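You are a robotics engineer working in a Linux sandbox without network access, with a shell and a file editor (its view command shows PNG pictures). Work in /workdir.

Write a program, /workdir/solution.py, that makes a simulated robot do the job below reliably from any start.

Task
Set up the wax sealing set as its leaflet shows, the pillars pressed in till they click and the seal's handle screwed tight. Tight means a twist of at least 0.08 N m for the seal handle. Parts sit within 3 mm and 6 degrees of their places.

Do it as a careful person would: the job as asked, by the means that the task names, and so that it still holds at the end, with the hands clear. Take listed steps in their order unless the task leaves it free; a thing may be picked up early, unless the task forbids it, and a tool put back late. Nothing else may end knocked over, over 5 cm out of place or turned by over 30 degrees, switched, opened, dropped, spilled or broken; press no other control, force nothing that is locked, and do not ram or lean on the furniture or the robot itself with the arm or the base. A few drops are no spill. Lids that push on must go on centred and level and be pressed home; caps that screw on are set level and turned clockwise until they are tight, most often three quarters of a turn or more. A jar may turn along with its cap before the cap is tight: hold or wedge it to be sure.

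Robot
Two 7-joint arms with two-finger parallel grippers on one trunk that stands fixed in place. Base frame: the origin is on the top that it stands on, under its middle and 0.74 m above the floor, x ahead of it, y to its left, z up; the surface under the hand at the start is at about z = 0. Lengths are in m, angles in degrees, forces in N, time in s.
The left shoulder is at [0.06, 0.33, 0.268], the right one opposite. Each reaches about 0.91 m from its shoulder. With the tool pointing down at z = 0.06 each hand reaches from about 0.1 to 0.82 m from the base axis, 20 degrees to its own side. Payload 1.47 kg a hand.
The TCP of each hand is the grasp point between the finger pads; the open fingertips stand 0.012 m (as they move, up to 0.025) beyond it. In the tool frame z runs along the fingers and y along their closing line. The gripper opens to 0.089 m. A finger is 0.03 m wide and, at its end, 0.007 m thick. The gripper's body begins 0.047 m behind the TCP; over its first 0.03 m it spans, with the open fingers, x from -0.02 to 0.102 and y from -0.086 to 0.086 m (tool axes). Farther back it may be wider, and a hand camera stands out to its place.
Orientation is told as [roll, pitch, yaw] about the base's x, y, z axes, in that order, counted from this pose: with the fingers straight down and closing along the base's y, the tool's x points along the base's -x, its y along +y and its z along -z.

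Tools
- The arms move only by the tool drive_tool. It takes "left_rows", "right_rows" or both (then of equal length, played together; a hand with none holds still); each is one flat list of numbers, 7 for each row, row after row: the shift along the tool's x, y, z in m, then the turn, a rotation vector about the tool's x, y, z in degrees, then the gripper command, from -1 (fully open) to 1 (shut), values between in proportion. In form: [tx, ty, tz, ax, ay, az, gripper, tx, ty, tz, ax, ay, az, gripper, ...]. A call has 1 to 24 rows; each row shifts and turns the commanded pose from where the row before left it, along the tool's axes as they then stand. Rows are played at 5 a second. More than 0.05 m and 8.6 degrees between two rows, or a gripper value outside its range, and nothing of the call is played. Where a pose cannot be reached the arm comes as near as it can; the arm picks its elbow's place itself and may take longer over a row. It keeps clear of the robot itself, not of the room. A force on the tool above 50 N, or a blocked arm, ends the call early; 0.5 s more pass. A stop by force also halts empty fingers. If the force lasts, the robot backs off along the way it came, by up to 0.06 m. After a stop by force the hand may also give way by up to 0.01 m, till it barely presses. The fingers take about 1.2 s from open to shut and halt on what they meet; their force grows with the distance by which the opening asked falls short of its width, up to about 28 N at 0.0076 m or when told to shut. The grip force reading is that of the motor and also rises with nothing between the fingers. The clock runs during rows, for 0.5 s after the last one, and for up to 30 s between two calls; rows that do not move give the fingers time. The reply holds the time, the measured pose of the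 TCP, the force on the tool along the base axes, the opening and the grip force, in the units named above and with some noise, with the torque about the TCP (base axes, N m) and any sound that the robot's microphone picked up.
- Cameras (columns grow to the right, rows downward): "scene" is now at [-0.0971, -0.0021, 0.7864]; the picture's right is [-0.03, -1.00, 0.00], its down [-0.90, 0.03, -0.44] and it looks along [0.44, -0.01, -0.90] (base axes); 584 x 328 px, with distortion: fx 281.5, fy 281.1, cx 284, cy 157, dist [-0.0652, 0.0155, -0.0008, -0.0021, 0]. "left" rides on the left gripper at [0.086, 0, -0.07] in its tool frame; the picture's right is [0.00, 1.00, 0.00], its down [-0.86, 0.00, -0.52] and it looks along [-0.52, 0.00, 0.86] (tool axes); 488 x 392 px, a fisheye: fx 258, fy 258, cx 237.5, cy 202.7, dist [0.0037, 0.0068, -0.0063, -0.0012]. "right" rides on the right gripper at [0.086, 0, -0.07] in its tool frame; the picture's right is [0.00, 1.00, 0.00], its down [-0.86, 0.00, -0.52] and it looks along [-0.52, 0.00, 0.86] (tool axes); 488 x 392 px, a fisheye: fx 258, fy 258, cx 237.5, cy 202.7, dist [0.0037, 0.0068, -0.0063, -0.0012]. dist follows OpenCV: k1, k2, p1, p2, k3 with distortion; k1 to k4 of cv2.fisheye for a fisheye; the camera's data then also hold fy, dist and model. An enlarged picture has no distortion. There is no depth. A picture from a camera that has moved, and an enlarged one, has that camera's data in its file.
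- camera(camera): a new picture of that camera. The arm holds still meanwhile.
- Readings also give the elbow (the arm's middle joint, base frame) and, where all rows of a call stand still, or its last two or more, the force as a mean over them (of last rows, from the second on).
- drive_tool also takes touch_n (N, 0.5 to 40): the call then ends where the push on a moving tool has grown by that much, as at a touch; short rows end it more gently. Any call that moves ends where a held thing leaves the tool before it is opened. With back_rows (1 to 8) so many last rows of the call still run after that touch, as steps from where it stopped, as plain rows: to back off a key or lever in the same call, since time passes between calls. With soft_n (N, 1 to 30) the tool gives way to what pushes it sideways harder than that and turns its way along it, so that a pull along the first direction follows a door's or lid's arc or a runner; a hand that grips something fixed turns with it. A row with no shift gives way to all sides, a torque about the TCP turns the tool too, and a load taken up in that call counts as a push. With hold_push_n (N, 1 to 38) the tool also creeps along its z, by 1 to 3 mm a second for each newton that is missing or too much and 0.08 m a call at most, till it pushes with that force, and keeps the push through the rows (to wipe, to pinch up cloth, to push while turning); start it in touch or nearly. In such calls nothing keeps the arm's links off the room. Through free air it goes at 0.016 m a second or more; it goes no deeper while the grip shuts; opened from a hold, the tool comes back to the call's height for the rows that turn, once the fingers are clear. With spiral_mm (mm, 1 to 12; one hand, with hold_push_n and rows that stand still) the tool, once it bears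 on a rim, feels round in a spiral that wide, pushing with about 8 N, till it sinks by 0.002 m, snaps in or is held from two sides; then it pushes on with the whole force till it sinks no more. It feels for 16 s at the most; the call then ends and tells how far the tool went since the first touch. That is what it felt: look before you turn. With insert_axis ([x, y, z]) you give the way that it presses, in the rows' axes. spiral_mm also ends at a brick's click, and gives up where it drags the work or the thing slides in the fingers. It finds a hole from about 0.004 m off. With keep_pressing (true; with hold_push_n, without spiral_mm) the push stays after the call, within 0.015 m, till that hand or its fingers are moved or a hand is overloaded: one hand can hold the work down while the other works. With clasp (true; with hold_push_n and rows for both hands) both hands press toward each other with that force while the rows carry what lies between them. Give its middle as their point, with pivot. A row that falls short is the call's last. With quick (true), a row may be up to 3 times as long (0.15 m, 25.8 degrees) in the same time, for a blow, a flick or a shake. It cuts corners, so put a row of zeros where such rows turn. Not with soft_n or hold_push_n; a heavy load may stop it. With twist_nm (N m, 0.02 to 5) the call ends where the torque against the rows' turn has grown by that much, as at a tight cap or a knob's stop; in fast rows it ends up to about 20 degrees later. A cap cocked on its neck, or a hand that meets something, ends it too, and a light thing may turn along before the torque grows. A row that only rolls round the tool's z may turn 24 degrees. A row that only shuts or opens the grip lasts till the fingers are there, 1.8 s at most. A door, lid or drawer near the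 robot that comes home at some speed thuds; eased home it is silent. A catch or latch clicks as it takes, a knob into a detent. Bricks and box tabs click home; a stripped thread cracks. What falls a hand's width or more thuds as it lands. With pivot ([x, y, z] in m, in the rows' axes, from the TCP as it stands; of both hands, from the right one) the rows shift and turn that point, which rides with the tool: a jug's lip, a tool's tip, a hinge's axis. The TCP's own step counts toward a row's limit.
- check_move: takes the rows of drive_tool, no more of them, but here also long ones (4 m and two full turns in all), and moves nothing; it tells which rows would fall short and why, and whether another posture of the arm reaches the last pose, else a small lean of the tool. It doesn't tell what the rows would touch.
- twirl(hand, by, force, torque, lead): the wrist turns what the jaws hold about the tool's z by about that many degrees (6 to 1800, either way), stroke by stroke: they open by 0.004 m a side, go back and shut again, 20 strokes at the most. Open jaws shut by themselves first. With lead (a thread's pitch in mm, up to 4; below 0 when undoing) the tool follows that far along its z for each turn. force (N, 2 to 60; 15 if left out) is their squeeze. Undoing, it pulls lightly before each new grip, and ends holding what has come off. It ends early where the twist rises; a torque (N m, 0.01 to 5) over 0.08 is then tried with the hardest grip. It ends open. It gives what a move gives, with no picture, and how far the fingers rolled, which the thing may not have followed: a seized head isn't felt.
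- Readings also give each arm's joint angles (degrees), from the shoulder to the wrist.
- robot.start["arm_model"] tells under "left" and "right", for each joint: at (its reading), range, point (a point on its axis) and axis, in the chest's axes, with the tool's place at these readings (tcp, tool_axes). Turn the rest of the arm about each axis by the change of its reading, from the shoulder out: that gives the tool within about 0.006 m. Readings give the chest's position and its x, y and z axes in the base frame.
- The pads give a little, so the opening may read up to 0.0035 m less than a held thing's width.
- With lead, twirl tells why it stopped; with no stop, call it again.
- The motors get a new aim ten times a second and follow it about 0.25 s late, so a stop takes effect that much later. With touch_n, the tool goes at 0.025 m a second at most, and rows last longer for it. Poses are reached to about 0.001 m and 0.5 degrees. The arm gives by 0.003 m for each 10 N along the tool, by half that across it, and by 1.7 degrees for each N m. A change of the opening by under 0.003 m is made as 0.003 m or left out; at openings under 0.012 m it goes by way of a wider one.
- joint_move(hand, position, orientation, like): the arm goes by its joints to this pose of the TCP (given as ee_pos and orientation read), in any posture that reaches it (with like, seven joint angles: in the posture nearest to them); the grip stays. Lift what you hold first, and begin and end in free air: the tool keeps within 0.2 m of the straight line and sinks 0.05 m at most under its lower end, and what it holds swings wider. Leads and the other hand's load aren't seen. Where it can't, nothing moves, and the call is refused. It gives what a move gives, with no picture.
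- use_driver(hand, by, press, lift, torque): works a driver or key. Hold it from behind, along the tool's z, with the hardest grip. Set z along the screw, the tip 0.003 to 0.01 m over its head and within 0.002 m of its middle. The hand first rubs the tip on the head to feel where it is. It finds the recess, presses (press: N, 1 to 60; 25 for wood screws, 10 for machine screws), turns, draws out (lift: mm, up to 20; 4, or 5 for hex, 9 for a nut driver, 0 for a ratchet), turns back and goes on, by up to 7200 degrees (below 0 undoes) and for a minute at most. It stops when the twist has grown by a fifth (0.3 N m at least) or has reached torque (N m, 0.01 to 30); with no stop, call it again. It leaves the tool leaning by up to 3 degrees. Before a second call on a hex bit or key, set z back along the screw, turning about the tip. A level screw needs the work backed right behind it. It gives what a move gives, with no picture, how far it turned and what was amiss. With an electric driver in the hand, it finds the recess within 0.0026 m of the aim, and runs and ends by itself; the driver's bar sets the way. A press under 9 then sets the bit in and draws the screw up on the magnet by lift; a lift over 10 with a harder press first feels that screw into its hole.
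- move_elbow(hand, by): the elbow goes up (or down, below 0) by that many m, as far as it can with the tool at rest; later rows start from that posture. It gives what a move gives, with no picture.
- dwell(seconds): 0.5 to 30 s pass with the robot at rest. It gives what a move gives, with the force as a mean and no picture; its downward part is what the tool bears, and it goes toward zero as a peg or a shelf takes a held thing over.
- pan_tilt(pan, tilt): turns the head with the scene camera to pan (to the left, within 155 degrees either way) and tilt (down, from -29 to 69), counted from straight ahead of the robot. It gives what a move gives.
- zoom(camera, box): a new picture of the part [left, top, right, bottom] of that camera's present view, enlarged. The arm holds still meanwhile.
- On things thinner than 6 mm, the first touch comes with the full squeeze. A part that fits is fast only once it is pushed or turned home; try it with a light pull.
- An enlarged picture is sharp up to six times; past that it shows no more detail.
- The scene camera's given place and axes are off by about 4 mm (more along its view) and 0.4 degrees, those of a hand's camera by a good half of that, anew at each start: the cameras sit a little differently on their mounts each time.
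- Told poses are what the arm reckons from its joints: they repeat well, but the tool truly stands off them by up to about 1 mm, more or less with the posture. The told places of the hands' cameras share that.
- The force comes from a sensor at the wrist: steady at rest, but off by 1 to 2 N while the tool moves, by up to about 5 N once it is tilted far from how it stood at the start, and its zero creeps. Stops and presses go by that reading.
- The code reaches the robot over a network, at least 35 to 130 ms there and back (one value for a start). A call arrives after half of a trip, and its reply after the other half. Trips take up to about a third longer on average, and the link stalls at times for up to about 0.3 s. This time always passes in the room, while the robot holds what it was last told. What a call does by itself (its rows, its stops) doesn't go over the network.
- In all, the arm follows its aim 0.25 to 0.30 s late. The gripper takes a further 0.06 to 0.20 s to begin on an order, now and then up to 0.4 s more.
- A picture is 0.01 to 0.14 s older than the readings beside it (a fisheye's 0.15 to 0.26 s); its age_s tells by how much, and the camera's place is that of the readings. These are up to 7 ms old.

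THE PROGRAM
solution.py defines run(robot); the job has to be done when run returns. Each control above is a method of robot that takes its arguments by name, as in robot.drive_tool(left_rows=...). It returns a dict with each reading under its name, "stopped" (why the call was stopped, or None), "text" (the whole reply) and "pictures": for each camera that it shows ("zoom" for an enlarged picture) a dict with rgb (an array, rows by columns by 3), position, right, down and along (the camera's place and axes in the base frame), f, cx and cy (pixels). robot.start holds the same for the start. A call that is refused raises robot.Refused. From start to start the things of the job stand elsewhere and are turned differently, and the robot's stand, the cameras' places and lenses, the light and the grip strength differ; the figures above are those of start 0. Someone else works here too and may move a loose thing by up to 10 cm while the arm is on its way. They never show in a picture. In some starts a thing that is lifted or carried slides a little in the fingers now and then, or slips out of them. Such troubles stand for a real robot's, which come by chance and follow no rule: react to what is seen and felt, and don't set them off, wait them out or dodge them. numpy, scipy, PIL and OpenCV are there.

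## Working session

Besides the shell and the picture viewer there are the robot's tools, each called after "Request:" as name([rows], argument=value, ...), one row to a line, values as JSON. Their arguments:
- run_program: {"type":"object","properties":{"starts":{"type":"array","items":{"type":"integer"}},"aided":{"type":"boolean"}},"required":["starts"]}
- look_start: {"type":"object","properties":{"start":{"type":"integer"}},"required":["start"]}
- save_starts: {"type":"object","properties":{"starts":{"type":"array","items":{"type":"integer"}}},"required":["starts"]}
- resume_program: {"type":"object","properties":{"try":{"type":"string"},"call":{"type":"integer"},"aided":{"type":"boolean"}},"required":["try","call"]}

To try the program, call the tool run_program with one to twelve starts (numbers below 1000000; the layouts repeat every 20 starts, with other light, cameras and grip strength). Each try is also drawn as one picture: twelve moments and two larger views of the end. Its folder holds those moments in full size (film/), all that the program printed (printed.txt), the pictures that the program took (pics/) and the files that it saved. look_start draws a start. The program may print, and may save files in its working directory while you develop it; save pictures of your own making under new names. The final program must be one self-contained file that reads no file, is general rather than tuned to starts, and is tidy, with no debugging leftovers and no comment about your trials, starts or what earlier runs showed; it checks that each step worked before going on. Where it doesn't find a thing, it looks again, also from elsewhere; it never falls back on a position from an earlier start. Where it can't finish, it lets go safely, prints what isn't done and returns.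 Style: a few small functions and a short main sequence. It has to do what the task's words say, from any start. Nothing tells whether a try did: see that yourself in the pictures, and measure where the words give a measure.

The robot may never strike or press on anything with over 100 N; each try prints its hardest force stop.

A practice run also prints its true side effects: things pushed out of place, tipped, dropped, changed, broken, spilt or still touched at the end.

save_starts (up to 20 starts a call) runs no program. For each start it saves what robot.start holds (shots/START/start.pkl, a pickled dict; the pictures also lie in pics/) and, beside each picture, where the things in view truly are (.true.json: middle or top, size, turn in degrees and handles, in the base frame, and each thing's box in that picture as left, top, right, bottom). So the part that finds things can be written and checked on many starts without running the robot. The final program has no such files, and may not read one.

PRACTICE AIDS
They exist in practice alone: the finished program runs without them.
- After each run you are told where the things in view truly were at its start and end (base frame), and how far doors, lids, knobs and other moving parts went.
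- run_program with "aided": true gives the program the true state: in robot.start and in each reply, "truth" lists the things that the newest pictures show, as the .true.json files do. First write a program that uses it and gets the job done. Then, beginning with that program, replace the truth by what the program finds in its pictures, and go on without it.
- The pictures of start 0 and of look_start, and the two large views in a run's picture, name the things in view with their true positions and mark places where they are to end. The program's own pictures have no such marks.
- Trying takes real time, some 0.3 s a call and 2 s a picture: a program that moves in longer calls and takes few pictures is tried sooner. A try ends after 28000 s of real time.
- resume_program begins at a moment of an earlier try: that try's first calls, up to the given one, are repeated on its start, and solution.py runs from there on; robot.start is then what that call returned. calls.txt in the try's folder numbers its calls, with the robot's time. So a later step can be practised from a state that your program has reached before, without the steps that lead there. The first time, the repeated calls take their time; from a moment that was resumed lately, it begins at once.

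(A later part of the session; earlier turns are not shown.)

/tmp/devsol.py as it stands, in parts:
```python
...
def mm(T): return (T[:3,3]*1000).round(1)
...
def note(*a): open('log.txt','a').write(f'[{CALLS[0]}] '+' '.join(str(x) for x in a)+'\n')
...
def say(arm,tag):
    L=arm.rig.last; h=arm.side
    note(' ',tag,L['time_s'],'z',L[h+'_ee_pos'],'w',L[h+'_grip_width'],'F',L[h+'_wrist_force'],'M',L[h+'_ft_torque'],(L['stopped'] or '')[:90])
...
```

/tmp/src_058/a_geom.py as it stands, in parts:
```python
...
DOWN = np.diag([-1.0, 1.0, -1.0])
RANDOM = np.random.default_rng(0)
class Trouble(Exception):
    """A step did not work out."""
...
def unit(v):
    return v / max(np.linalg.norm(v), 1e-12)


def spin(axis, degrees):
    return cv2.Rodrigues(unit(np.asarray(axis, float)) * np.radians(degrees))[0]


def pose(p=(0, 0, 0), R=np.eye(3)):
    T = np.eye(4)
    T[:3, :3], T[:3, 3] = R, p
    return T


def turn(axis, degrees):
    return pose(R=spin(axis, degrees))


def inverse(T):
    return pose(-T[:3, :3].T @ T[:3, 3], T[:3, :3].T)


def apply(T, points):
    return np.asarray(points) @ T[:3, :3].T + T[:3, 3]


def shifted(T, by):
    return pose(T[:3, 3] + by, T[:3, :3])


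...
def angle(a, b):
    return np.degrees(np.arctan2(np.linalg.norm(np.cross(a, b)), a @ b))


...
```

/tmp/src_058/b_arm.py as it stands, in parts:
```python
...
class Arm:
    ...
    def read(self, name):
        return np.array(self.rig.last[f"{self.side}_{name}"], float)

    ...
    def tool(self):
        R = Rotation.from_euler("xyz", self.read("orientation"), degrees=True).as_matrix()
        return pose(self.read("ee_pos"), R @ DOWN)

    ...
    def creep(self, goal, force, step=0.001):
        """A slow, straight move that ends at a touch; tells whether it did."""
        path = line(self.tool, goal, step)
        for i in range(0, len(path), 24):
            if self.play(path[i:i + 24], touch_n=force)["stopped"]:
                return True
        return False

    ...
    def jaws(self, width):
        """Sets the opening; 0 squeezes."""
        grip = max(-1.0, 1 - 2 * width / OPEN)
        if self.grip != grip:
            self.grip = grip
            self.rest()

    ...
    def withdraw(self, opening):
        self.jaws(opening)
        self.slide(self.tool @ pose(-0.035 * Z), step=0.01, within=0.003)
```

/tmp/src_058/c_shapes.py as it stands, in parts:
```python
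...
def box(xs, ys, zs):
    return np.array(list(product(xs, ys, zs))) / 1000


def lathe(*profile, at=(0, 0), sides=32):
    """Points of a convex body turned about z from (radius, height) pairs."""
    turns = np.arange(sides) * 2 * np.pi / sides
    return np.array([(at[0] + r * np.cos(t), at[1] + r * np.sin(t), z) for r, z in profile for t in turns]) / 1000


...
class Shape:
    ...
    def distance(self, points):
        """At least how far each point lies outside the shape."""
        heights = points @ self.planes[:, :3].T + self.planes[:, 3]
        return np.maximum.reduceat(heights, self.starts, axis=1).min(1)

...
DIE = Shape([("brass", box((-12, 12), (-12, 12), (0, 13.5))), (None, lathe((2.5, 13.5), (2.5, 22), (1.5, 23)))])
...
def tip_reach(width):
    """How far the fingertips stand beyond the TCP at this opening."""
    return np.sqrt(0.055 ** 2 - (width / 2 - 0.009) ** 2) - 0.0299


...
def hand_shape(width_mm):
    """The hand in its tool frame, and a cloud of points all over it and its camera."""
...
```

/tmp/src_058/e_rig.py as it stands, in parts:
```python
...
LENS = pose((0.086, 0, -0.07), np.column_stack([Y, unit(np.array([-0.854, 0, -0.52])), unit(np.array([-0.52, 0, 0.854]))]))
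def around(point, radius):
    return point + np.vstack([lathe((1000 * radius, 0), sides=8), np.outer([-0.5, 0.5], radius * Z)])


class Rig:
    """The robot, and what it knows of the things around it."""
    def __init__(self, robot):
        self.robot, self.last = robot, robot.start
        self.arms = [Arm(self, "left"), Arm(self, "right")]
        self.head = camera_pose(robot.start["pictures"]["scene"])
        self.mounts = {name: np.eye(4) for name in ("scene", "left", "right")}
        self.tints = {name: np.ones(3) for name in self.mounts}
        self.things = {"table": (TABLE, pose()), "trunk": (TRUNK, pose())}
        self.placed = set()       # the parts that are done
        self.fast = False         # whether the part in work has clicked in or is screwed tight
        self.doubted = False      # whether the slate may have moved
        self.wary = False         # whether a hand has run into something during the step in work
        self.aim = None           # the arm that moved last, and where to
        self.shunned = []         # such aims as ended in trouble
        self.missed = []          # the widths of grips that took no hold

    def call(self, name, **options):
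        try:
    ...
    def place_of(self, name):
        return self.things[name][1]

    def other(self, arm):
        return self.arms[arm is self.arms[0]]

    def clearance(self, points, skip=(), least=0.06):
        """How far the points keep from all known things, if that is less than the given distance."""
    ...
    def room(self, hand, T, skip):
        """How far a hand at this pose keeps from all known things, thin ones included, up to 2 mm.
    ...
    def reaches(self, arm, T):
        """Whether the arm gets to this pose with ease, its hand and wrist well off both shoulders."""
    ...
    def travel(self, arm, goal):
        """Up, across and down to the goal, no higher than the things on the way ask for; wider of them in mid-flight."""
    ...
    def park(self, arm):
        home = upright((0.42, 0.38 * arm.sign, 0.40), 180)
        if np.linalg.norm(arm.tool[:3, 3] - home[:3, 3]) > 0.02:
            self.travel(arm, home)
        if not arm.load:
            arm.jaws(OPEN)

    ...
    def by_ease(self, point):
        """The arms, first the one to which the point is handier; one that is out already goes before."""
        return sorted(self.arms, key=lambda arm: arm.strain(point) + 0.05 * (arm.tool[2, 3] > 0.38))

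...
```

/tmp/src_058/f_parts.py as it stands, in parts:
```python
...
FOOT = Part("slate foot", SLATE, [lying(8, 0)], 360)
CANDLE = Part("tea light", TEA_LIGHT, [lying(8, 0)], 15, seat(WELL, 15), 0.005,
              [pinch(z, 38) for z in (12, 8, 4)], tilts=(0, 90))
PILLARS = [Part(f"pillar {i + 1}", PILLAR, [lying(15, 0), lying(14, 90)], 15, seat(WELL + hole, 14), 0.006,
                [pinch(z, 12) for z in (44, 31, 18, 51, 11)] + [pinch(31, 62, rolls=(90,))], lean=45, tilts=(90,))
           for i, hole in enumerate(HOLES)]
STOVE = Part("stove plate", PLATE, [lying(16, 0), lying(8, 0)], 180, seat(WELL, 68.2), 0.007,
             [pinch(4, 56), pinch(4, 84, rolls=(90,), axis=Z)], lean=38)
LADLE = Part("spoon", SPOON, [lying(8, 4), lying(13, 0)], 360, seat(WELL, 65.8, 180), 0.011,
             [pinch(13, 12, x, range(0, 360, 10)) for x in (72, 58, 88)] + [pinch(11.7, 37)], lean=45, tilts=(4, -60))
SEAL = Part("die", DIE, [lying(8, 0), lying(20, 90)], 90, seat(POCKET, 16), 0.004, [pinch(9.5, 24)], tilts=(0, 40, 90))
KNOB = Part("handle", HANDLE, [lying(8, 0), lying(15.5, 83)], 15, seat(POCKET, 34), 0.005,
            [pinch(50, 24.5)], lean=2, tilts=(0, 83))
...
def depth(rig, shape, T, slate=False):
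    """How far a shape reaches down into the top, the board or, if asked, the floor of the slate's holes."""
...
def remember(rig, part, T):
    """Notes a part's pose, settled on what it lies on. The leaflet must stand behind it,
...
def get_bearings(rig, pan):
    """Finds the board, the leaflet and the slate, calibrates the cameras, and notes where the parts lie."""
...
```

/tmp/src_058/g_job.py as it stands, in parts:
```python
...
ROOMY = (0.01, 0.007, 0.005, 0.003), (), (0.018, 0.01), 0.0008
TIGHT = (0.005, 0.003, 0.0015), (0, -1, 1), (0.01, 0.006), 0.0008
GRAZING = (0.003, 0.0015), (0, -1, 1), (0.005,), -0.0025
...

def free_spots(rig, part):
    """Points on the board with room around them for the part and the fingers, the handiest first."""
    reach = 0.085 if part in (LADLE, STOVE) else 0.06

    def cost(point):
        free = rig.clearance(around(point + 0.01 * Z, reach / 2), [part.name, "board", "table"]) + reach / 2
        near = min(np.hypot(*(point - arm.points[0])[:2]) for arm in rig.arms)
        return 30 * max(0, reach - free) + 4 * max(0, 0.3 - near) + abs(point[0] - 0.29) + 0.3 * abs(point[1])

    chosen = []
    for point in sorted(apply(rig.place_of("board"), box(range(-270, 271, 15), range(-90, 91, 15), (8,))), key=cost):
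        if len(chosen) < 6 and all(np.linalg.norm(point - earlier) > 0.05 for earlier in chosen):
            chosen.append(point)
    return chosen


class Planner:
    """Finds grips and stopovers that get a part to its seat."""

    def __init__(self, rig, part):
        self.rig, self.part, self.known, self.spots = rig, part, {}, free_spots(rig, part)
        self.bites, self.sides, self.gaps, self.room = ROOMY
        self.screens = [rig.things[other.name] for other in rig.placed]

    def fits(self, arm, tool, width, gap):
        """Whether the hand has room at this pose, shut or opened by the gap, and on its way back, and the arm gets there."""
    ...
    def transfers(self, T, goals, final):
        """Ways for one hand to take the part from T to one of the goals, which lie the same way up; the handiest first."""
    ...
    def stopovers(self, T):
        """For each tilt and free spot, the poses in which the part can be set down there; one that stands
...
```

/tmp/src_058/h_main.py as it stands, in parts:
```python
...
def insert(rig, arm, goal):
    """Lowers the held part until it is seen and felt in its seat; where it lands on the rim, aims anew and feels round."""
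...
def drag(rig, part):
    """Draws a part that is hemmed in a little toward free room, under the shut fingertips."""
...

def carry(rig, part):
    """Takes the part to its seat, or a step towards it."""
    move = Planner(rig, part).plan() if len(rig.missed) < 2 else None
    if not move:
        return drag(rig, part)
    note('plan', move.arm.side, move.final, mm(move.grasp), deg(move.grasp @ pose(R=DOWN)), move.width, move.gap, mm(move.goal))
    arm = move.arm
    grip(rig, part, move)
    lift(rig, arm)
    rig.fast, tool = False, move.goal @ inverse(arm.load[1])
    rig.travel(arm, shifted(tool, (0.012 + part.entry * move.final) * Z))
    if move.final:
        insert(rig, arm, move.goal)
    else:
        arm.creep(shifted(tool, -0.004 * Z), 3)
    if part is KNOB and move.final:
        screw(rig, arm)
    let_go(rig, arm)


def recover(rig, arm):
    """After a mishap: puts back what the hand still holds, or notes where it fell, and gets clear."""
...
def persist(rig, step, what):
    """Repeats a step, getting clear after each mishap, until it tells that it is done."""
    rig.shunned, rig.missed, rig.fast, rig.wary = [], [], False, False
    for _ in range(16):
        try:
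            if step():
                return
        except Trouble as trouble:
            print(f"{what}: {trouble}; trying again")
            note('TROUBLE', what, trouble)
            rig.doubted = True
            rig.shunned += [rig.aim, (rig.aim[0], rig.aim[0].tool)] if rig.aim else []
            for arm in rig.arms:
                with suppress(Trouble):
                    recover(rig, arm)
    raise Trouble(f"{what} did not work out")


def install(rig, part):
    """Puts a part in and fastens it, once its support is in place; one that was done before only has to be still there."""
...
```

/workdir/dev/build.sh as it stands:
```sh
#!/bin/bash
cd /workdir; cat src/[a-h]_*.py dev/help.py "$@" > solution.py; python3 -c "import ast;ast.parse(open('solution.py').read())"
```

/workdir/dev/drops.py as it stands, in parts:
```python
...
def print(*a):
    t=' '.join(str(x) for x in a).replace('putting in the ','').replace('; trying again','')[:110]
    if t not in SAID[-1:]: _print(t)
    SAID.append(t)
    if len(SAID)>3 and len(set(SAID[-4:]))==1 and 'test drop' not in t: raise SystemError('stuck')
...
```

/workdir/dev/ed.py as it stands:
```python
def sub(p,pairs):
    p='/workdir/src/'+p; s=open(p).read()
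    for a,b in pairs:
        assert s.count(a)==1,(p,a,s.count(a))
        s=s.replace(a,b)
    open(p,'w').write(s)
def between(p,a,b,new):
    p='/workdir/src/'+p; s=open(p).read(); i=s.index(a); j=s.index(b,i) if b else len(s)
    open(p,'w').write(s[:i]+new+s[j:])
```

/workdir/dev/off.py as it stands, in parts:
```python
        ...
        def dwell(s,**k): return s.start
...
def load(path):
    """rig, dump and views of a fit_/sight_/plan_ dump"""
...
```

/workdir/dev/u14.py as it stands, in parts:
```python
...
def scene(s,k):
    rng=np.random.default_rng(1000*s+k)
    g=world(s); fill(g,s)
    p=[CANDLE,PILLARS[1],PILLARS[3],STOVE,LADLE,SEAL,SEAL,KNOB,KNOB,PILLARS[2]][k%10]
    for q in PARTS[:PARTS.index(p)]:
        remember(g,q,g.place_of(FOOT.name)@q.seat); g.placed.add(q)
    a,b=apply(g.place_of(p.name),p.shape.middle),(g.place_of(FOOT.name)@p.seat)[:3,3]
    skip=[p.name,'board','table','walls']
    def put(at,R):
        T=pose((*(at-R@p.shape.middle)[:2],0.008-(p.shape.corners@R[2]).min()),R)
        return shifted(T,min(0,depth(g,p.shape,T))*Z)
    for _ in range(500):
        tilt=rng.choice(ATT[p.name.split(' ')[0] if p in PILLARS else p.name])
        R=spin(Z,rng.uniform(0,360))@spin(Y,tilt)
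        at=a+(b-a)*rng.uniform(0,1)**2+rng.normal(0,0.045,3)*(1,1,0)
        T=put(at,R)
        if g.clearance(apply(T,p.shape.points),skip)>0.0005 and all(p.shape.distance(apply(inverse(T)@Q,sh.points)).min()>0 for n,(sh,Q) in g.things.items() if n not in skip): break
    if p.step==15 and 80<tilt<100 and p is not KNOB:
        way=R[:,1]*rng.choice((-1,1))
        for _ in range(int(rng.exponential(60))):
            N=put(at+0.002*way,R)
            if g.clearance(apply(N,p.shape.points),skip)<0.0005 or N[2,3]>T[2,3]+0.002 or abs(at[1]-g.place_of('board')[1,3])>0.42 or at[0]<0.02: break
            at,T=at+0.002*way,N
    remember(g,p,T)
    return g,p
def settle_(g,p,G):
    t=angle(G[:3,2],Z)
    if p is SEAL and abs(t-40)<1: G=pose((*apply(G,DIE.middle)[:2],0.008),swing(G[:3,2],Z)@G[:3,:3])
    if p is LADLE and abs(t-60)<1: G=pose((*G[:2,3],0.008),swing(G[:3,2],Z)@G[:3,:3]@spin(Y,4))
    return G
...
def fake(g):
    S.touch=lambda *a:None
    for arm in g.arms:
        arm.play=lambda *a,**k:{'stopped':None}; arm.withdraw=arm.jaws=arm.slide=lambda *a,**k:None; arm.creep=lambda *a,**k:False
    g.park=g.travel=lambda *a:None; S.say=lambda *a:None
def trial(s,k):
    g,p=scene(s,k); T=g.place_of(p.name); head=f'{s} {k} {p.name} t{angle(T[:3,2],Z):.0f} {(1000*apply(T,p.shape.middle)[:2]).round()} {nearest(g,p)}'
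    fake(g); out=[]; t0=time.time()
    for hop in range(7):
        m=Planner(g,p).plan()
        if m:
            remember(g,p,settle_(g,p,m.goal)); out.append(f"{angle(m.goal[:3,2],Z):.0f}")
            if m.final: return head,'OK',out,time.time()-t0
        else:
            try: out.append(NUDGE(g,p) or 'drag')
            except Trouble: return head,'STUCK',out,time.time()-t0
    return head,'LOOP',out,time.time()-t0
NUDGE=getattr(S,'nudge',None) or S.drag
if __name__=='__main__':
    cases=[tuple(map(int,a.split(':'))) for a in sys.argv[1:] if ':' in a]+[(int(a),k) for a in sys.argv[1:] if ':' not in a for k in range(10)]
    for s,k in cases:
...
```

```bash
cd /workdir; python3 - <<'P'
import sys; sys.path.insert(0,'dev')
from ed import *
between('g_job.py','    def stopovers(self, T):',None,'''    def stopovers(self, turns):
        """For each free spot and each of the turns, the poses in which the part can be set down there."""
        shape = self.part.shape
        for point, R in product(self.spots, turns):
            centred = pose(-(R @ shape.middle) * (1, 1, 0) - (shape.corners @ R[2]).min() * Z, R)
            poses = [pose(point, spin(Z, a)) @ centred for a in range(0, 360, 30)]
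            poses = [T for T in poses if self.rig.clearance(apply(T, shape.points), [self.part.name, "board"]) > 0.004]
            yield from [poses] if poses else []

    def first_move(self, T, stops):
        """The first move of a way from T to the seat by so many stopovers, at which the part may land a little off;
        one that stands on its head can be tipped to any side."""
        part = self.part
        if not stops:
            home = self.rig.place_of(FOOT.name) @ part.seat
            return next(self.transfers(T, [home @ turn(Z, a) for a in range(0, 360, part.step)], True), None)
        sides = range(0, 360, 45 if part.step == 15 and T[2, 2] < -0.99 else 360)
        for goals in self.stopovers([spin(Y, tilt) @ spin(Z, side) for tilt in part.tilts for side in sides]):
            for move in islice(self.transfers(T, goals, False), 3):
                landings = [pose(move.goal[:3, 3] + 0.003 * s * (X + Y), spin(Z, 4 * s) @ move.goal[:3, :3])
                            for s in (1, -1)]
                if all(self.first_move(landing, stops - 1) for landing in landings):
                    return move
        return None

    def moves(self):
        """First moves toward the seat, the best first; then such as only take the part elsewhere, as it lies."""
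        T = self.rig.place_of(self.part.name)
        for (self.bites, self.sides, self.gaps, self.room), stops in product((ROOMY, TIGHT, GRAZING), range(3)):
            yield from filter(None, [self.first_move(T, stops)])
        self.spots = [spot for spot in self.spots if np.linalg.norm(spot - apply(T, self.part.shape.middle)) > 0.04]
        for self.bites, self.sides, self.gaps, self.room in (ROOMY, TIGHT, GRAZING):
            for goals in self.stopovers([T[:3, :3]]):
                yield from self.transfers(T, goals, False)

    def plan(self):
        return next(self.moves(), None)
''')
P
dev/build.sh dev/none.py; export OMP_NUM_THREADS=1 OPENBLAS_NUM_THREADS=1; C=($(grep -E "^(LOOP|STUCK)|drag" /tmp/u14_base.txt | awk '{print $2":"$3}')); echo ${C[@]} > /tmp/hard.txt; n=${#C[@]}; (timeout 560 python3 dev/u14.py ${C[@]:0:10} > /tmp/u14a.txt 2>&1 & timeout 560 python3 dev/u14.py ${C[@]:10} > /tmp/u14b.txt 2>&1; wait); cat /tmp/u14[ab].txt
```

```text
OK 0 4 spoon t176 [372. -14.] slate foot:15 176>60>0 9s
OK 2 4 spoon t176 [ 434. -220.] leaflet:7 176>60>0 14s
OK 3 4 spoon t176 [366. -57.] leaflet:22 176>60>0 13s
STUCK 3 5 die t138 [  98. -163.] handle:63  6s
STUCK 5 1 pillar 2 t90 [ 65. 238.] trunk:1  26s
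LOOP 6 4 spoon t176 [ 407. -215.] leaflet:14 176>176>176>176>176>176>176 51s
LOOP 7 4 spoon t176 [ 313. -254.] holders:2 176>176>176>176>176>176>176 47s
LOOP 9 4 spoon t176 [ 364. -338.] leaflet:9 176>176>176>176>176>176>176 50s
STUCK 9 5 die t0 [ 233. -254.] slate foot:23  5s
STUCK 9 6 die t90 [ 240. -270.] holders:26  4s
OK 10 4 spoon t176 [379.  59.] slate foot:8 176>60>0 9s
OK 10 5 die t90 [ 387. -110.] slate foot:2 drag>40>0 5s
LOOP 11 4 spoon t176 [ 361. -249.] holders:1 176>176>176>176>176>176>176 55s
STUCK 11 6 die t138 [ 171. -429.] trunk:71  5s
LOOP 14 4 spoon t176 [271. -13.] slate foot:9 176>176>176>176>176>176>176 56s
OK 14 5 die t90 [ 204. -131.] slate foot:13 drag>drag>40>0 10s
STUCK 15 2 pillar 4 t90 [ 44. -60.] trunk:174  25s
LOOP 15 4 spoon t176 [ 263. -108.] holders:24 176>176>176>176>176>176>176 50s
STUCK 16 5 die t138 [ 101. -243.] trunk:15  3s
STUCK 16 6 die t138 [ 109. -222.] trunk:42  3s
LOOP 18 4 spoon t176 [301. -62.] slate foot:1 176>176>176>176>176>176>176 52s
```

```bash
cd /workdir; python3 - <<'P'
import sys; sys.path.insert(0,'dev')
from ed import *
between('g_job.py','def free_spots(rig, part):','class Planner:','''def awkwardness(rig, part, point):
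    """How little room a point leaves for the part and the fingers, and how unhandy it is to the arms."""
    reach = 0.085 if part in (LADLE, STOVE) else 0.06
    free = rig.clearance(around(point + 0.01 * Z, reach / 2), [part.name, "board", "table"]) + reach / 2
    near = min(np.hypot(*(point - arm.points[0])[:2]) for arm in rig.arms)
    return 30 * max(0, reach - free) + 4 * max(0, 0.3 - near) + abs(point[0] - 0.29) + 0.3 * abs(point[1])


def free_spots(rig, part):
    """A few points on the board at which to set the part down, the best first."""
    chosen, points = [], apply(rig.place_of("board"), box(range(-270, 271, 15), range(-90, 91, 15), (8,)))
    for point in sorted(points, key=partial(awkwardness, rig, part)):
        if len(chosen) < 6 and all(np.linalg.norm(point - earlier) > 0.05 for earlier in chosen):
            chosen.append(point)
    return chosen


''')
sub('g_job.py',[('''    def plan(self):
        return next(self.moves(), None)
''','''    def plan(self):
        return next(self.moves(), None)

    def strokes(self):
        """Each an arm, and where its shut fingers begin and end a push of the part toward free room; the best first."""
        rig, part, hand, T = self.rig, self.part, hand_shape(0), self.rig.place_of(self.part.name)
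        points = apply(T, part.shape.points)
        foot = np.r_[apply(T, part.shape.middle)[:2], points[:, 2].min() + 0.004]
        ways = [way for way in lathe((25, 0), (50, 0), sides=12)
                if all(rig.clearance(points + s * way + 0.002 * Z, [part.name]) > -0.0005 for s in (0.3, 0.6, 1))]
        ways.sort(key=lambda way: awkwardness(rig, part, foot + way) + RANDOM.uniform(0, 0.1))
        for way, lean, heading in product(ways, (0, -20, -35, -50), range(0, 360, 30)):
            R = spin(Z, heading) @ spin(Y, lean) @ DOWN
            start = pose(foot - R @ (0.0155 * np.sign(lean), 0, tip_reach(0)), R)
            while hand.distance(apply(inverse(start), points)).min() < 0.004:
                start = shifted(start, -0.002 * unit(way))
            for arm in rig.by_ease(foot):
                if all(self.fits(arm, shifted(start, s * way), 0, 0) for s in (0, 0.5, 1)):
                    yield arm, start, shifted(start, way)
''')])
sub('f_parts.py',[('tilts=(4, -60))','tilts=(4, -60, -75))')])
sub('h_main.py',[('''def carry(rig, part):
    """Takes the part to its seat, or a step towards it."""
    move = Planner(rig, part).plan() if len(rig.missed) < 2 else None
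    if not move:
        return drag(rig, part)
''','''def shove(rig, part):
    """Pushes a part that is hemmed in toward free room, with the side of the shut fingers."""
    rig.shunned, rig.missed = [], []
    for arm, start, end in Planner(rig, part).strokes():
        note('shove', arm.side, mm(start), mm(end), round(angle(start[:3, 2], -Z)))
        rig.park(rig.other(arm))
        arm.jaws(0)
        rig.travel(arm, start @ pose(-0.04 * Z))
        if not arm.creep(start, 5, 0.002):
            arm.creep(end, 8)
        say(arm, 'shoved')
        rig.things[part.name] = part.shape, shifted(rig.place_of(part.name), (arm.tool - start)[:3, 3] * (1, 1, 0))
        return arm.withdraw(0)
    raise Trouble(f"no hand gets behind the {part.name}")


def carry(rig, part):
    """Takes the part to its seat, or a step towards it."""
    move = Planner(rig, part).plan() if len(rig.missed) < 2 else None
    if not move:
        return next(rig.remedies)(rig, part)
'''),('''    rig.shunned, rig.missed, rig.fast, rig.wary = [], [], False, False
''','''    rig.shunned, rig.missed, rig.fast, rig.wary, rig.remedies = [], [], False, False, cycle((drag, shove))
''')])
sub('e_rig.py',[('''        self.missed = []          # the widths of grips that took no hold
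''','''        self.missed = []          # the widths of grips that took no hold
        self.remedies = None      # what to try in turn on a part that cannot be gripped
''')])
s=open('dev/u14.py').read()
s=s.replace('''            try: out.append(NUDGE(g,p) or 'drag')
            except Trouble: return head,'STUCK',out,time.time()-t0
''','''            flip=not flip
            try:
                if flip: S.drag(g,p); out.append('drag')
                else:
                    arm,a,b=next(Planner(g,p).strokes()); w=(b-a)[:3,3]; G=shifted(g.place_of(p.name),w); remember(g,p,shifted(G,min(0,depth(g,p.shape,G))*Z))
                    out.append(f'shove({arm.side[0]}{angle(a[:3,2],-Z):.0f},{(1000*w[:2]).round()})')
            except (Trouble,StopIteration):
                out.append('-')
                if out[-2:]==['-','-']: return head,'STUCK',out,time.time()-t0
''').replace("fake(g); out=[];","fake(g); flip=False; out=[];").replace("range(7)","range(10)").replace("abs(t-60)<1","min(abs(t-60),abs(t-75))<1")
open('dev/u14.py','w').write(s)
P
dev/build.sh dev/none.py; python3 - <<'P'
import sys; sys.path.insert(0,'/workdir/dev')
from off import *
R=spin(Y,-35)@DOWN; print('camera z',(R@LENS[:3,3]).round(3)); c=hand_shape(0).cloud@R.T; print(c[c[:,2].argmin()], R@(0.0155*-1,0,tip_reach(0)))
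P
export OMP_NUM_THREADS=1 OPENBLAS_NUM_THREADS=1; C=($(cat /tmp/hard.txt)); (timeout 560 python3 dev/u14.py ${C[@]:0:10} > /tmp/u14a.txt 2>&1 & timeout 560 python3 dev/u14.py ${C[@]:10} > /tmp/u14b.txt 2>&1; wait); cat /tmp/u14[ab].txt
```

```text
camera z [-0.111  0.     0.008]
[ 0.00127469  0.         -0.02884386] [ 0.0266684   0.         -0.01106299]
OK 0 4 spoon t176 [372. -14.] slate foot:15 75>0 2s
OK 2 4 spoon t176 [ 434. -220.] leaflet:7 75>0 3s
OK 3 4 spoon t176 [366. -57.] leaflet:22 75>0 18s
STUCK 3 5 die t138 [  98. -163.] handle:63 ->- 15s
STUCK 5 1 pillar 2 t90 [ 65. 238.] trunk:1 ->- 67s
OK 6 4 spoon t176 [ 407. -215.] leaflet:14 75>0 6s
LOOP 7 4 spoon t176 [ 313. -254.] holders:2 176>176>176>176>176>176>176>176>176>176 114s
LOOP 9 4 spoon t176 [ 364. -338.] leaflet:9 176>176>176>176>176>176>176>176>176>176 122s
STUCK 9 5 die t0 [ 233. -254.] slate foot:23 ->- 15s
STUCK 9 6 die t90 [ 240. -270.] holders:26 ->- 12s
OK 10 4 spoon t176 [379.  59.] slate foot:8 75>0 2s
OK 10 5 die t90 [ 387. -110.] slate foot:2 drag>40>0 5s
OK 11 4 spoon t176 [ 361. -249.] holders:1 176>75>0 32s
STUCK 11 6 die t138 [ 171. -429.] trunk:71 ->- 14s
OK 14 4 spoon t176 [271. -13.] slate foot:9 75>0 10s
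STUCK 14 5 die t90 [ 204. -131.] slate foot:13 drag>shove(l0,[-25.  43.])>->- 16s
STUCK 15 2 pillar 4 t90 [ 44. -60.] trunk:174 ->- 72s
LOOP 15 4 spoon t176 [ 263. -108.] holders:24 176>176>176>176>176>176>176>176>176>176 125s
STUCK 16 5 die t138 [ 101. -243.] trunk:15 ->- 8s
STUCK 16 6 die t138 [ 109. -222.] trunk:42 ->- 10s
OK 18 4 spoon t176 [301. -62.] slate foot:1 176>75>0 14s
```

```bash
cd /workdir; python3 - <<'P'
import sys; sys.path.insert(0,'dev')
from ed import *
sub('g_job.py',[('(0, -20, -35, -50)','(0, 20, 35, 50)'),('R @ (0.0155 * np.sign(lean), 0, tip_reach(0))','R @ (-0.0155 * np.sign(lean), 0, tip_reach(0))')])
P
dev/build.sh dev/none.py; export OMP_NUM_THREADS=1 OPENBLAS_NUM_THREADS=1; (timeout 560 python3 dev/u14.py 3:5 5:1 9:5 9:6 > /tmp/u14a.txt 2>&1 & timeout 560 python3 dev/u14.py 11:6 14:5 15:2 16:5 16:6 > /tmp/u14b.txt 2>&1; wait); cat /tmp/u14[ab].txt
```

```text
OK 3 5 die t138 [  98. -163.] handle:63 ->shove(l50,[-25.  43.])>90>40>0 25s
STUCK 5 1 pillar 2 t90 [ 65. 238.] trunk:1 ->- 59s
STUCK 9 5 die t0 [ 233. -254.] slate foot:23 ->- 12s
STUCK 9 6 die t90 [ 240. -270.] holders:26 ->- 10s
STUCK 11 6 die t138 [ 171. -429.] trunk:71 ->- 13s
STUCK 14 5 die t90 [ 204. -131.] slate foot:13 drag>shove(l0,[-25.  43.])>->- 14s
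STUCK 15 2 pillar 4 t90 [ 44. -60.] trunk:174 ->shove(l50,[ 0. 50.])>->- 102s
STUCK 16 5 die t138 [ 101. -243.] trunk:15 ->- 8s
STUCK 16 6 die t138 [ 109. -222.] trunk:42 ->- 9s
```

```bash
cd /workdir; cat > /tmp/q2.py <<'P'
import sys; sys.path.insert(0,'/workdir/dev')
from u14 import *
from collections import Counter
for c in sys.argv[1:]:
    s,k=map(int,c.split(':')); g,p=scene(s,k); P=Planner(g,p); why=Counter(); hand=hand_shape(0)
    T=g.place_of(p.name); print(c,p.name,mm(T),'in slate',mm(inverse(g.place_of(FOOT.name))@T),'board',mm(g.place_of('board')))
    def fits(arm,tool,w,gap):
        if g.room(hand,tool,[p.name])<=0.0008:
            bad=[n for n in g.things if n!=p.name and g.room(hand,tool,[m for m in g.things if m!=n])<=0.0008]
            why['room '+bad[0]]+=1; return False
        for Tt in (tool,tool@pose(-0.04*Z),shifted(tool,0.09*Z)):
            h=apply(Tt,np.vstack([-0.22*Z,hand_shape(50).cloud[::7]]))
            own,other=(np.hypot(*(h-e.points[0]).T[:2]) for e in (arm,g.other(arm)))
            r='x' if h[0,0]<.17 else 'own0' if own[0]<.22 else 'other0' if other[0]<.2 else 'ownmin' if own.min()<.085 else 'othermin' if other.min()<.12 else None if g.reaches(arm,Tt) else 'ik'
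            if r: why[arm.side[0]+' '+r]+=1; return False
        ok=Planner.fits(P,arm,tool,w,gap); why['ok' if ok else 'back']+=1; return ok
    P.fits=fits; n=len(list(P.strokes())); print('  ',n,dict(why))
P
export OMP_NUM_THREADS=1 OPENBLAS_NUM_THREADS=1; (python3 /tmp/q2.py 5:1 9:5 9:6 > /tmp/a1.txt & python3 /tmp/q2.py 11:6 16:5 16:6 > /tmp/a2.txt; wait); cat /tmp/a1.txt /tmp/a2.txt
```

```text
5:1 pillar 2 [ 61.1 207.    6. ] in slate [-241.8   76.1   -2. ] board [294.  76.   0.]
   0 {'room trunk': 1144, 'room table': 50, 'r x': 14, 'l x': 14, 'r othermin': 13, 'l own0': 4, 'l ownmin': 9}
9:5 die [ 233.1 -254.1    8. ] in slate [-124.5   16.5    0. ] board [ 244. -124.    0.]
   0 {'room slate foot': 600, 'room holders': 144, 'room trunk': 254, 'room leaflet': 12, 'room pillar 1': 132, 'room pillar 2': 66, 'room spoon': 276, 'l ik': 37, 'r ik': 33, 'room stove plate': 94, 'r own0': 22, 'l other0': 17, 'l x': 20, 'r x': 20, 'l othermin': 1}
9:6 die [ 238.3 -281.6   20. ] in slate [-147.8    1.1   12. ] board [ 244. -124.    0.]
   0 {'room holders': 476, 'room trunk': 274, 'room pillar 1': 216, 'room spoon': 338, 'room slate foot': 104, 'room stove plate': 110, 'room leaflet': 8, 'room pillar 2': 140, 'l ik': 32, 'r ik': 31, 'l x': 16, 'r x': 16, 'ok': 4, 'r own0': 34, 'l other0': 23, 'l othermin': 6}
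11:6 die [ 173.6 -421.9   18.1] in slate [-116.7  290.1   10.1] board [249. -92.   0.]
   0 {'room trunk': 638, 'room board': 404, 'r x': 65, 'l x': 65, 'r own0': 82, 'l other0': 75, 'r ik': 64, 'l othermin': 46, 'r ownmin': 14, 'room walls': 44, 'l ik': 39, 'ok': 2}
16:5 die [ 104.3 -249.4   18.1] in slate [ -40.1 -338.3   10.1] board [245.  53.   0.]
   0 {'room trunk': 772, 'room table': 24, 'l othermin': 14, 'r ownmin': 8, 'r own0': 6, 'room board': 88, 'l x': 20, 'r x': 20, 'l other0': 4, 'r ik': 4}
16:6 die [ 101.7 -221.6   18.1] in slate [ -52.6 -313.3   10.1] board [245.  53.   0.]
   0 {'room trunk': 618, 'l othermin': 11, 'r ownmin': 4, 'room table': 38, 'room board': 434, 'l x': 17, 'r x': 17, 'l other0': 3, 'r own0': 4, 'r ik': 6, 'ok': 3}
```

```bash
cd /workdir; python3 - <<'P'
import sys; sys.path.insert(0,'dev')
from ed import *
sub('g_job.py',[('''        for way, lean, heading in product(ways, (0, 20, 35, 50), range(0, 360, 30)):
            R = spin(Z, heading) @ spin(Y, lean) @ DOWN
            start = pose(foot - R @ (-0.0155 * np.sign(lean), 0, tip_reach(0)), R)
''','''        for way, lean, heading, roll in product(ways, (0, 20, 35, 50), range(0, 360, 30), (0, 60, -60, 120, -120)):
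            R = spin(Z, heading) @ spin(Y, lean) @ spin(Z, roll) @ DOWN
            start = pose(foot - tip_reach(0) * R[:, 2] * (1, 1, 0) - (hand.corners @ R[2]).min() * Z, R)
''')])
s=open('dev/u14.py').read()
s=s.replace("    remember(g,p,T)\n    return g,p","    if k>=100:\n        R=spin(Z,10+180*(k//10%2))@spin(Y,138); T=pose(np.array((0.151,-0.318,0.018))-R@DIE.middle,R); T=shifted(T,depth(g,DIE,T)*Z)\n    remember(g,p,T)\n    return g,p")
open('dev/u14.py','w').write(s)
P
dev/build.sh dev/none.py; export OMP_NUM_THREADS=1 OPENBLAS_NUM_THREADS=1; (timeout 560 python3 dev/u14.py 1:105 1:115 3:5 9:5 9:6 5:1 > /tmp/u14a.txt 2>&1 & timeout 560 python3 dev/u14.py 11:6 14:5 16:5 16:6 15:2 > /tmp/u14b.txt 2>&1; wait); cat /tmp/u14[ab].txt
```

```text
OK 1 105 die t138 [ 151. -318.] trunk:14 90>40>0 7s
OK 1 115 die t138 [ 151. -318.] trunk:20 138>90>40>0 10s
OK 3 5 die t138 [  98. -163.] handle:63 ->shove(r35,[ 0. 50.])>90>40>0 29s
STUCK 9 5 die t0 [ 233. -254.] slate foot:23 ->shove(r50,[22. 13.])>->- 49s
STUCK 9 6 die t90 [ 240. -270.] holders:26 ->shove(r35,[-12.  22.])>->- 51s
STUCK 5 1 pillar 2 t90 [ 65. 238.] trunk:1 ->- 137s
OK 11 6 die t138 [ 171. -429.] trunk:71 ->shove(r35,[50.  0.])>138>90>40>0 27s
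STUCK 14 5 die t90 [ 204. -131.] slate foot:13 drag>shove(l0,[-25.  43.])>->- 23s
STUCK 16 5 die t138 [ 101. -243.] trunk:15 ->shove(r50,[ 13. -22.])>->- 33s
STUCK 16 6 die t138 [ 109. -222.] trunk:42 ->shove(r35,[  0. -25.])>->shove(r50,[ 13. -22.])>->shove(r50,[-22.  13.])>->- 72s
OK 15 2 pillar 4 t90 [ 44. -60.] trunk:174 ->shove(l50,[25. 43.])>90>0 60s
```

```bash
cd /workdir; python3 - <<'P'
import sys; sys.path.insert(0,'dev')
from ed import *
between('g_job.py','    def strokes(self):',None,'''    def strokes(self):
        """Each an arm, and where its shut fingers begin and end a push of the part to a better place; the best first."""
        rig, part, hand, T = self.rig, self.part, hand_shape(0), self.rig.place_of(self.part.name)
        points = apply(T, part.shape.points)
        foot = np.r_[apply(T, part.shape.middle)[:2], points[:, 2].min() + 0.004]

        def cost(way):
            blocked = min(rig.clearance(points + s * way + 0.002 * Z, [part.name]) for s in (0.3, 0.6, 1)) < -0.0005
            return sum(awkwardness(rig, part, foot + way + z * Z) for z in (0, 0.06)) + 100 * (blocked and way.any())

        ways = sorted((way for way in lathe((25, 0), (50, 0), sides=12) if cost(way) < cost(0 * Z)), key=cost)
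        for way, lean, heading, roll in product(ways, (0, 20, 35, 50), range(0, 360, 30), (0, 60, -60, 120, -120)):
            R = spin(Z, heading) @ spin(Y, lean) @ spin(Z, roll) @ DOWN
            start = pose(foot - tip_reach(0) * R[:, 2] * (1, 1, 0) - (hand.corners @ R[2]).min() * Z, R)
            while hand.distance(apply(inverse(start), points)).min() < 0.004:
                start = shifted(start, -0.002 * unit(way))
            for arm in rig.by_ease(foot):
                if all(self.fits(arm, shifted(start, s * way), 0, 0) for s in (0, 0.5, 1)):
                    yield arm, start, shifted(start, way)
''')
P
dev/build.sh dev/none.py; export OMP_NUM_THREADS=1 OPENBLAS_NUM_THREADS=1; (timeout 570 python3 dev/u14.py 3:5 9:5 9:6 7:4 9:4 > /tmp/u14a.txt 2>&1 & timeout 570 python3 dev/u14.py 11:6 14:5 16:5 16:6 15:2 15:4 > /tmp/u14b.txt 2>&1; wait); cat /tmp/u14[ab].txt
```

```text
OK 3 5 die t138 [  98. -163.] handle:63 ->shove(r35,[ 0. 50.])>90>40>0 29s
STUCK 9 5 die t0 [ 233. -254.] slate foot:23 ->- 21s
STUCK 9 6 die t90 [ 240. -270.] holders:26 ->- 18s
LOOP 7 4 spoon t176 [ 313. -254.] holders:2 176>176>176>176>176>176>176>176>176>176 119s
LOOP 9 4 spoon t176 [ 364. -338.] leaflet:9 176>176>176>176>176>176>176>176>176>176 120s
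OK 11 6 die t138 [ 171. -429.] trunk:71 ->shove(r35,[ 43. -25.])>138>90>40>0 26s
STUCK 14 5 die t90 [ 204. -131.] slate foot:13 drag>shove(l0,[-25.  43.])>->- 18s
STUCK 16 5 die t138 [ 101. -243.] trunk:15 ->- 14s
STUCK 16 6 die t138 [ 109. -222.] trunk:42 ->- 14s
OK 15 2 pillar 4 t90 [ 44. -60.] trunk:174 ->shove(l50,[25. 43.])>90>0 60s
LOOP 15 4 spoon t176 [ 263. -108.] holders:24 176>176>176>176>176>176>176>176>176>176 122s
```

```bash
cd /workdir; cat > /tmp/q3.py <<'P'
import sys; sys.path.insert(0,'/workdir/dev')
from u14 import *
for c in sys.argv[1:]:
    s,k=map(int,c.split(':')); g,p=scene(s,k); P=Planner(g,p); T=g.place_of(p.name); t0=time.time()
    P.bites,P.sides,P.gaps,P.room=TIGHT
    for goals in P.stopovers([T[:3,:3]]):
        print(c,(1000*apply(goals[0],p.shape.middle)).round(),' '.join(f"{np.degrees(np.arctan2(G[1,0],G[0,0])):.0f}{'+' if P.first_move(G,1) else ''}" for G in goals),round(time.time()-t0),flush=True)
P
export OMP_NUM_THREADS=1 OPENBLAS_NUM_THREADS=1; (timeout 400 python3 /tmp/q3.py 7:4 9:4 > /tmp/a1.txt & (timeout 300 python3 /tmp/q3.py 15:4; python3 /tmp/q2.py 14:5) > /tmp/a2.txt; wait); cat /tmp/a1.txt /tmp/a2.txt
```

```text
7:4 [234.  12.  16.] -171 -141 -111 -81+ -51 -21 9+ 39+ 69+ 99 129 159 47
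7:4 [248.  72.  16.] -171 -141 -111+ -81+ -51 -21+ 9+ 39+ 69+ 99 129 159 73
7:4 [220. -48.  16.] -171 -141 -111 -81+ -51 -21 9 39+ 69+ 99+ 129 159 100
7:4 [ 206. -109.   16.] -171 -141 -111 -81 -51+ -21+ 9 39 69+ 99+ 129 159 125
7:4 [ 238. -183.   16.] -171 -141 -111 -81+ -51+ -21+ 9+ 39 69 99+ 129 159 151
7:4 [ 390. -300.   16.] -171 -141 -111+ -81 -51 -21 9 39 69 99+ 129+ 159 180
9:4 [199. -19.  16.] -154 -124 -94 -64+ -34+ -4+ 26+ 56+ 86+ 116 146 176 144
9:4 [154. -49.  16.] -154 -124 -94 -64 -34+ -4+ 26+ 56+ 86+ 116 146 176 174
9:4 [184. -94.  16.] -154 -124 -94 -64 -34 -4 26+ 56+ 86+ 116 146 176 204
15:4 [ 212. -117.   16.] 145 175 -155 -125 -95 -65+ -35+ -5+ 25 55 85+ 115 44
15:4 [ 258. -146.   16.] 145 175 -155 -125 -95 -65+ -35+ -5+ 25+ 55 85 115+ 75
15:4 [211. -57.  16.] 145 175 -155 -125 -95 -65+ -35+ -5 25 55 85+ 115 103
15:4 [210.   3.  16.] 145 -125 -95 -65+ -35 55 85+ 115 123
15:4 [ 213. -177.   16.] 145 175 -155 -125 -95 -65+ -35+ -5+ 25+ 55+ 85+ 115 155
15:4 [207. 168.  16.] 145 175 -155 -95+ -65+ -35+ -5+ 25+ 85 115 174
14:5 die [ 203.9 -119.5   20. ] in slate [ -4.5 -70.1  12. ] board [ 294. -124.    0.]
   32 {'room slate foot': 4608, 'room trunk': 408, 'room table': 204, 'l x': 188, 'r x': 188, 'l other0': 36, 'r own0': 66, 'room stove plate': 446, 'ok': 167, 'r ik': 74, 'l othermin': 26, 'room spoon': 77, 'room pillar 3': 205, 'l ik': 16, 'room pillar 4': 20, 'room pillar 1': 108, 'room pillar 2': 16, 'back': 2}
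```

```bash
cd /workdir; python3 - <<'P'
import sys; sys.path.insert(0,'dev')
from ed import *
sub('g_job.py',[('''            return sum(awkwardness(rig, part, foot + way + z * Z) for z in (0, 0.06)) + 100 * (blocked and way.any())
''','''            return (sum(awkwardness(rig, part, foot + way + z * Z) for z in (0, 0.06))
                    + 30 * max(0, 0.19 - foot[0] - way[0]) + 100 * (blocked and way.any()))
'''),('''                yield from self.transfers(T, goals, False)
''','''                yield from self.transfers(T, RANDOM.permutation(goals)[:2], False)
''')])
P
dev/build.sh dev/none.py; export OMP_NUM_THREADS=1 OPENBLAS_NUM_THREADS=1; (timeout 570 python3 dev/u14.py 1:115 3:5 7:4 9:4 > /tmp/u14a.txt 2>&1 & timeout 570 python3 dev/u14.py 11:6 14:5 16:5 16:6 15:2 15:4 > /tmp/u14b.txt 2>&1; wait); cat /tmp/u14[ab].txt
```

```text
OK 1 115 die t138 [ 151. -318.] trunk:20 138>90>40>0 13s
OK 3 5 die t138 [  98. -163.] handle:63 ->shove(r35,[13. 22.])>90>40>0 35s
LOOP 7 4 spoon t176 [ 313. -254.] holders:2 176>176>176>176>176>176>176>176>176>176 133s
OK 9 4 spoon t176 [ 364. -338.] leaflet:9 176>176>75>0 110s
OK 11 6 die t138 [ 171. -429.] trunk:71 ->shove(r35,[ 43. -25.])>138>90>40>0 32s
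OK 14 5 die t90 [ 204. -131.] slate foot:13 drag>shove(l0,[ 0. 50.])>90>40>0 17s
STUCK 16 5 die t138 [ 101. -243.] trunk:15 ->- 13s
STUCK 16 6 die t138 [ 109. -222.] trunk:42 ->- 11s
OK 15 2 pillar 4 t90 [ 44. -60.] trunk:174 ->shove(l50,[50.  0.])>90>0 65s
OK 15 4 spoon t176 [ 263. -108.] holders:24 176>75>0 25s
```

```bash
cd /workdir; cat > /tmp/q4.py <<'P'
import sys; sys.path.insert(0,'/workdir/dev')
from u14 import *
g,p=scene(7,4); S.RANDOM=np.random.default_rng(int(sys.argv[1]))
for i in range(8):
    m=Planner(g,p).plan(); G=m.goal; print(m.arm.side,(1000*apply(G,p.shape.middle)).round(),round(np.degrees(np.arctan2(G[1,0],G[0,0]))),round(angle(G[:3,2],Z)),flush=True)
    if angle(G[:3,2],Z)<100: break
    remember(g,p,G)
P
export OMP_NUM_THREADS=1 OPENBLAS_NUM_THREADS=1; (timeout 400 python3 /tmp/q4.py 1 > /tmp/a1.txt & timeout 400 python3 /tmp/q4.py 2 > /tmp/a2.txt; wait); cat /tmp/a1.txt; echo; cat /tmp/a2.txt
```

```text
left [234.  12.  16.] -111 176
left [234.  12.  64.] -60 75

left [234.  12.  16.] 69 176
left [234.  12.  64.] 60 75
```

```bash
cd /workdir; export OMP_NUM_THREADS=1 OPENBLAS_NUM_THREADS=1; ( (for s in 3 4 5; do timeout 180 python3 /tmp/q4.py $s; echo; done) > /tmp/a1.txt & (for s in 6 7 8; do timeout 180 python3 /tmp/q4.py $s; echo; done) > /tmp/a2.txt; wait); cat /tmp/a1.txt /tmp/a2.txt; grep -n zoom runs/059_start101/calls.txt | tail -42 | head -12; cat runs/059_start101/printed.txt | head -8 | cut -c1-80
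```

```text
left [234.  12.  16.] 159 176
right [248.  72.  16.] -141 176
right [234.  12.  16.] -111 176
left [234.  12.  64.] -60 75

left [234.  12.  16.] 99 176
right [234.  12.  64.] -90 75

left [234.  12.  16.] -141 176
right [248.  72.  16.] 159 176
right [234.  12.  16.] -81 176
right [234.  12.  64.] 60 75

left [234.  12.  16.] 99 176
right [234.  12.  64.] -90 75

left [234.  12.  16.] 129 176
right [248.  72.  16.] 159 176
right [234.  12.  16.] 99 176
right [234.  12.  64.] -90 75

left [234.  12.  16.] 39 176
left [234.  12.  64.] -90 75

781:781 1471.2 s zoom
783:783 1475.4 s zoom
785:785 1484.1 s zoom
787:787 1486.6 s zoom
797:797 1507.0 s zoom
800:800 1512.3 s zoom
802:802 1521.1 s zoom
804:804 1524.3 s zoom
813:813 1543.8 s zoom
815:815 1548.0 s zoom
818:818 1557.9 s zoom
823:823 1569.5 s zoom
putting in the pillar 2: the left hand was stopped: stopped in row 5 (left hand)
putting in the pillar 2: the fingers missed the pillar 2; trying again
putting in the pillar 2: the fingers missed the pillar 2; trying again
putting in the pillar 2: the pillar 2 is no longer where it was; trying again
putting in the die: the right hand was stopped: stopped in row 4 (right hand): t
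putting in the die: no hand gets over the die; trying again
putting in the die: the right hand was stopped: stopped in row 6 (right hand): t
putting in the die: no hand gets over the die; trying again
```

```bash
cd /workdir; cat > dev/resume.py <<'P'

def run(robot):
    r=robot.dwell(seconds=0.5)
    old=pickle.load(open('/workdir/shots/101/start.pkl','rb')); now=robot.start; robot.start=old
    rig=Rig(robot); rig.last=r
    persist(rig, lambda: get_bearings(rig, 0), "finding the set")
    for p in (CANDLE,*PILLARS,STOVE,LADLE):
        rig.things[p.name]=p.shape,rig.place_of(FOOT.name)@p.seat; rig.placed.add(p)
    try:
        for part in (SEAL,KNOB): install(rig,part)
        print('all done')
    except Trouble as t: print('gave up',t)
    for arm in rig.arms:
        with suppress(Trouble): recover(rig,arm)
P
dev/build.sh dev/resume.py; sed -n '770,790p' runs/059_start101/calls.txt | tr '\n' ';'
```

```text
770 1448.5 s joint_move;771 1451.0 s drive_tool;772 1452.2 s drive_tool;773 1455.4 s drive_tool;774 1456.5 s joint_move;775 1457.6 s drive_tool;776 1457.7 s zoom;777 1465.0 s drive_tool;778 1468.0 s drive_tool;779 1469.5 s joint_move;780 1471.2 s drive_tool;781 1471.2 s zoom;782 1475.4 s drive_tool;783 1475.4 s zoom;784 1484.0 s drive_tool;785 1484.1 s zoom;786 1486.6 s drive_tool;787 1486.6 s zoom;788 1493.3 s drive_tool;789 1494.6 s joint_move;790 1496.0 s drive_tool;
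```

Request:
save_starts(starts=[101])

```text
shots/101: start.pkl, pics/000_scene.true.json, pics/000_right.true.json, pics/000_left.true.json
```

Request:
resume_program(try="059_start101", call=781)

```text
start 101: the program ran to its end; ended at 2109 s after 269 calls; force stops 0; side effects: none; picture: runs/061_start101/film.png
truly, at the start (base frame, m): slate foot middle [0.312, -0.04, 0.018], turned 83.0 degrees; tea light middle [0.207, -0.002, 0.016], turned -116.0 degrees; stove plate middle [0.205, 0.187, 0.02], turned -89.0 degrees; melting spoon middle [0.312, -0.245, 0.023], turned -89.0 degrees; seal die middle [0.165, -0.288, 0.02], turned -121.0 degrees; brass pillar middle [0.305, 0.224, 0.046], turned -89.0 degrees; brass pillar middle [0.306, 0.179, 0.046], turned -89.0 degrees; brass pillar middle [0.306, 0.134, 0.046], turned -89.0 degrees; brass pillar middle [0.307, 0.089, 0.046], turned -89.0 degrees; seal handle middle [0.271, -0.364, 0.015], turned -32.0 degrees; sealing leaflet middle [0.513, 0.016, 0.133], turned -88.0 degrees; sealing project board middle [0.249, -0.047, 0.012], turned -89.0 degrees; painting cloth middle [0.261, 0.457, 0.02], its own corners [[0.243, 0.454, 0.001], [0.202, 0.376, 0.007], [0.306, 0.427, 0.001], [0.355, 0.563, 0.018]], 29% lying open
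truly, at the end (base frame, m): slate foot middle [0.312, -0.04, 0.018], turned 83.0 degrees; tea light middle [0.308, -0.073, 0.031], turned -34.0 degrees; stove plate middle [0.308, -0.073, 0.08], turned -97.0 degrees; melting spoon middle [0.303, -0.113, 0.083], turned -97.0 degrees; seal die middle [0.32, 0.018, 0.036], turned 82.0 degrees; brass pillar middle [0.322, -0.108, 0.052], turned -91.0 degrees; brass pillar middle [0.285, -0.103, 0.052], turned -49.0 degrees; brass pillar middle [0.331, -0.044, 0.052], turned -147.0 degrees; brass pillar middle [0.293, -0.039, 0.052], turned -80.0 degrees; seal handle middle [0.32, 0.018, 0.071], turned 48.0 degrees; painting cloth middle [0.261, 0.457, 0.02], its own corners [[0.243, 0.454, 0.001], [0.202, 0.376, 0.007], [0.306, 0.427, 0.001], [0.355, 0.563, 0.018]], 29% lying open
putting in the die: the right hand was stopped: stopped in row 4 (right hand): the held thing left the tool; the commanded pose is now the measured one; trying again
all done
```

```bash
cd /workdir; grep -E "shove|plan |drag|TROUBLE|fit die" runs/061_start101/log.txt | sed 's/  */ /g' | cut -c1-140
```

```text
[48] fit die [ 156.6 -316.7 25.6] 139.0 0.7
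[48] plan right False [ -0. 0. -12.5] [ -0. -180. -0.] 0.024 0.005 [203.6 -9.8 26.9]
[78] fit die [203.1 -13.3 25.5] 136.9 0.7
[78] plan right False [-18.3 0. -7.3] [-142.8 0. 109.6] 0.024 0.018 [217.8 31.4 20.1]
[89] TROUBLE putting in the die the right hand was stopped: stopped in row 4 (right hand): the held thing left the tool; the commanded pose 
[105] fit die [230.7 -48.2 31.7] 104.2 0.15
[119] fit die [245.9 -53.7 7.9] 0.0 0.7
[119] plan left True [ 0. 11.5 31.5] [ 0. 0. 90.] 0.024 0.01 [318.2 18.6 24.1]
[150] fit die [317.9 18.1 23.3] 0.0 0.87
[164] fit die [319.8 17.4 24.3] 0.0 0.79
[164] plan right False [-19.3 5.2 47.9] [-119.3 15.7 119.3] 0.0245 0.018 [203.7 30.4 15.5]
[192] fit die [318.9 18. 23.2] 0.0 0.75
[192] plan right False [-19.5 0. 54.2] [ 0. -52.5 0. ] 0.0245 0.018 [203.7 -2.4 8.1]
[227] fit die [319.6 17.8 23.2] 0.0 0.81
[227] plan left True [ 0. 0. 65.] [ 0. 0. 90.] 0.0245 0.018 [318.2 18.6 42.1]
```

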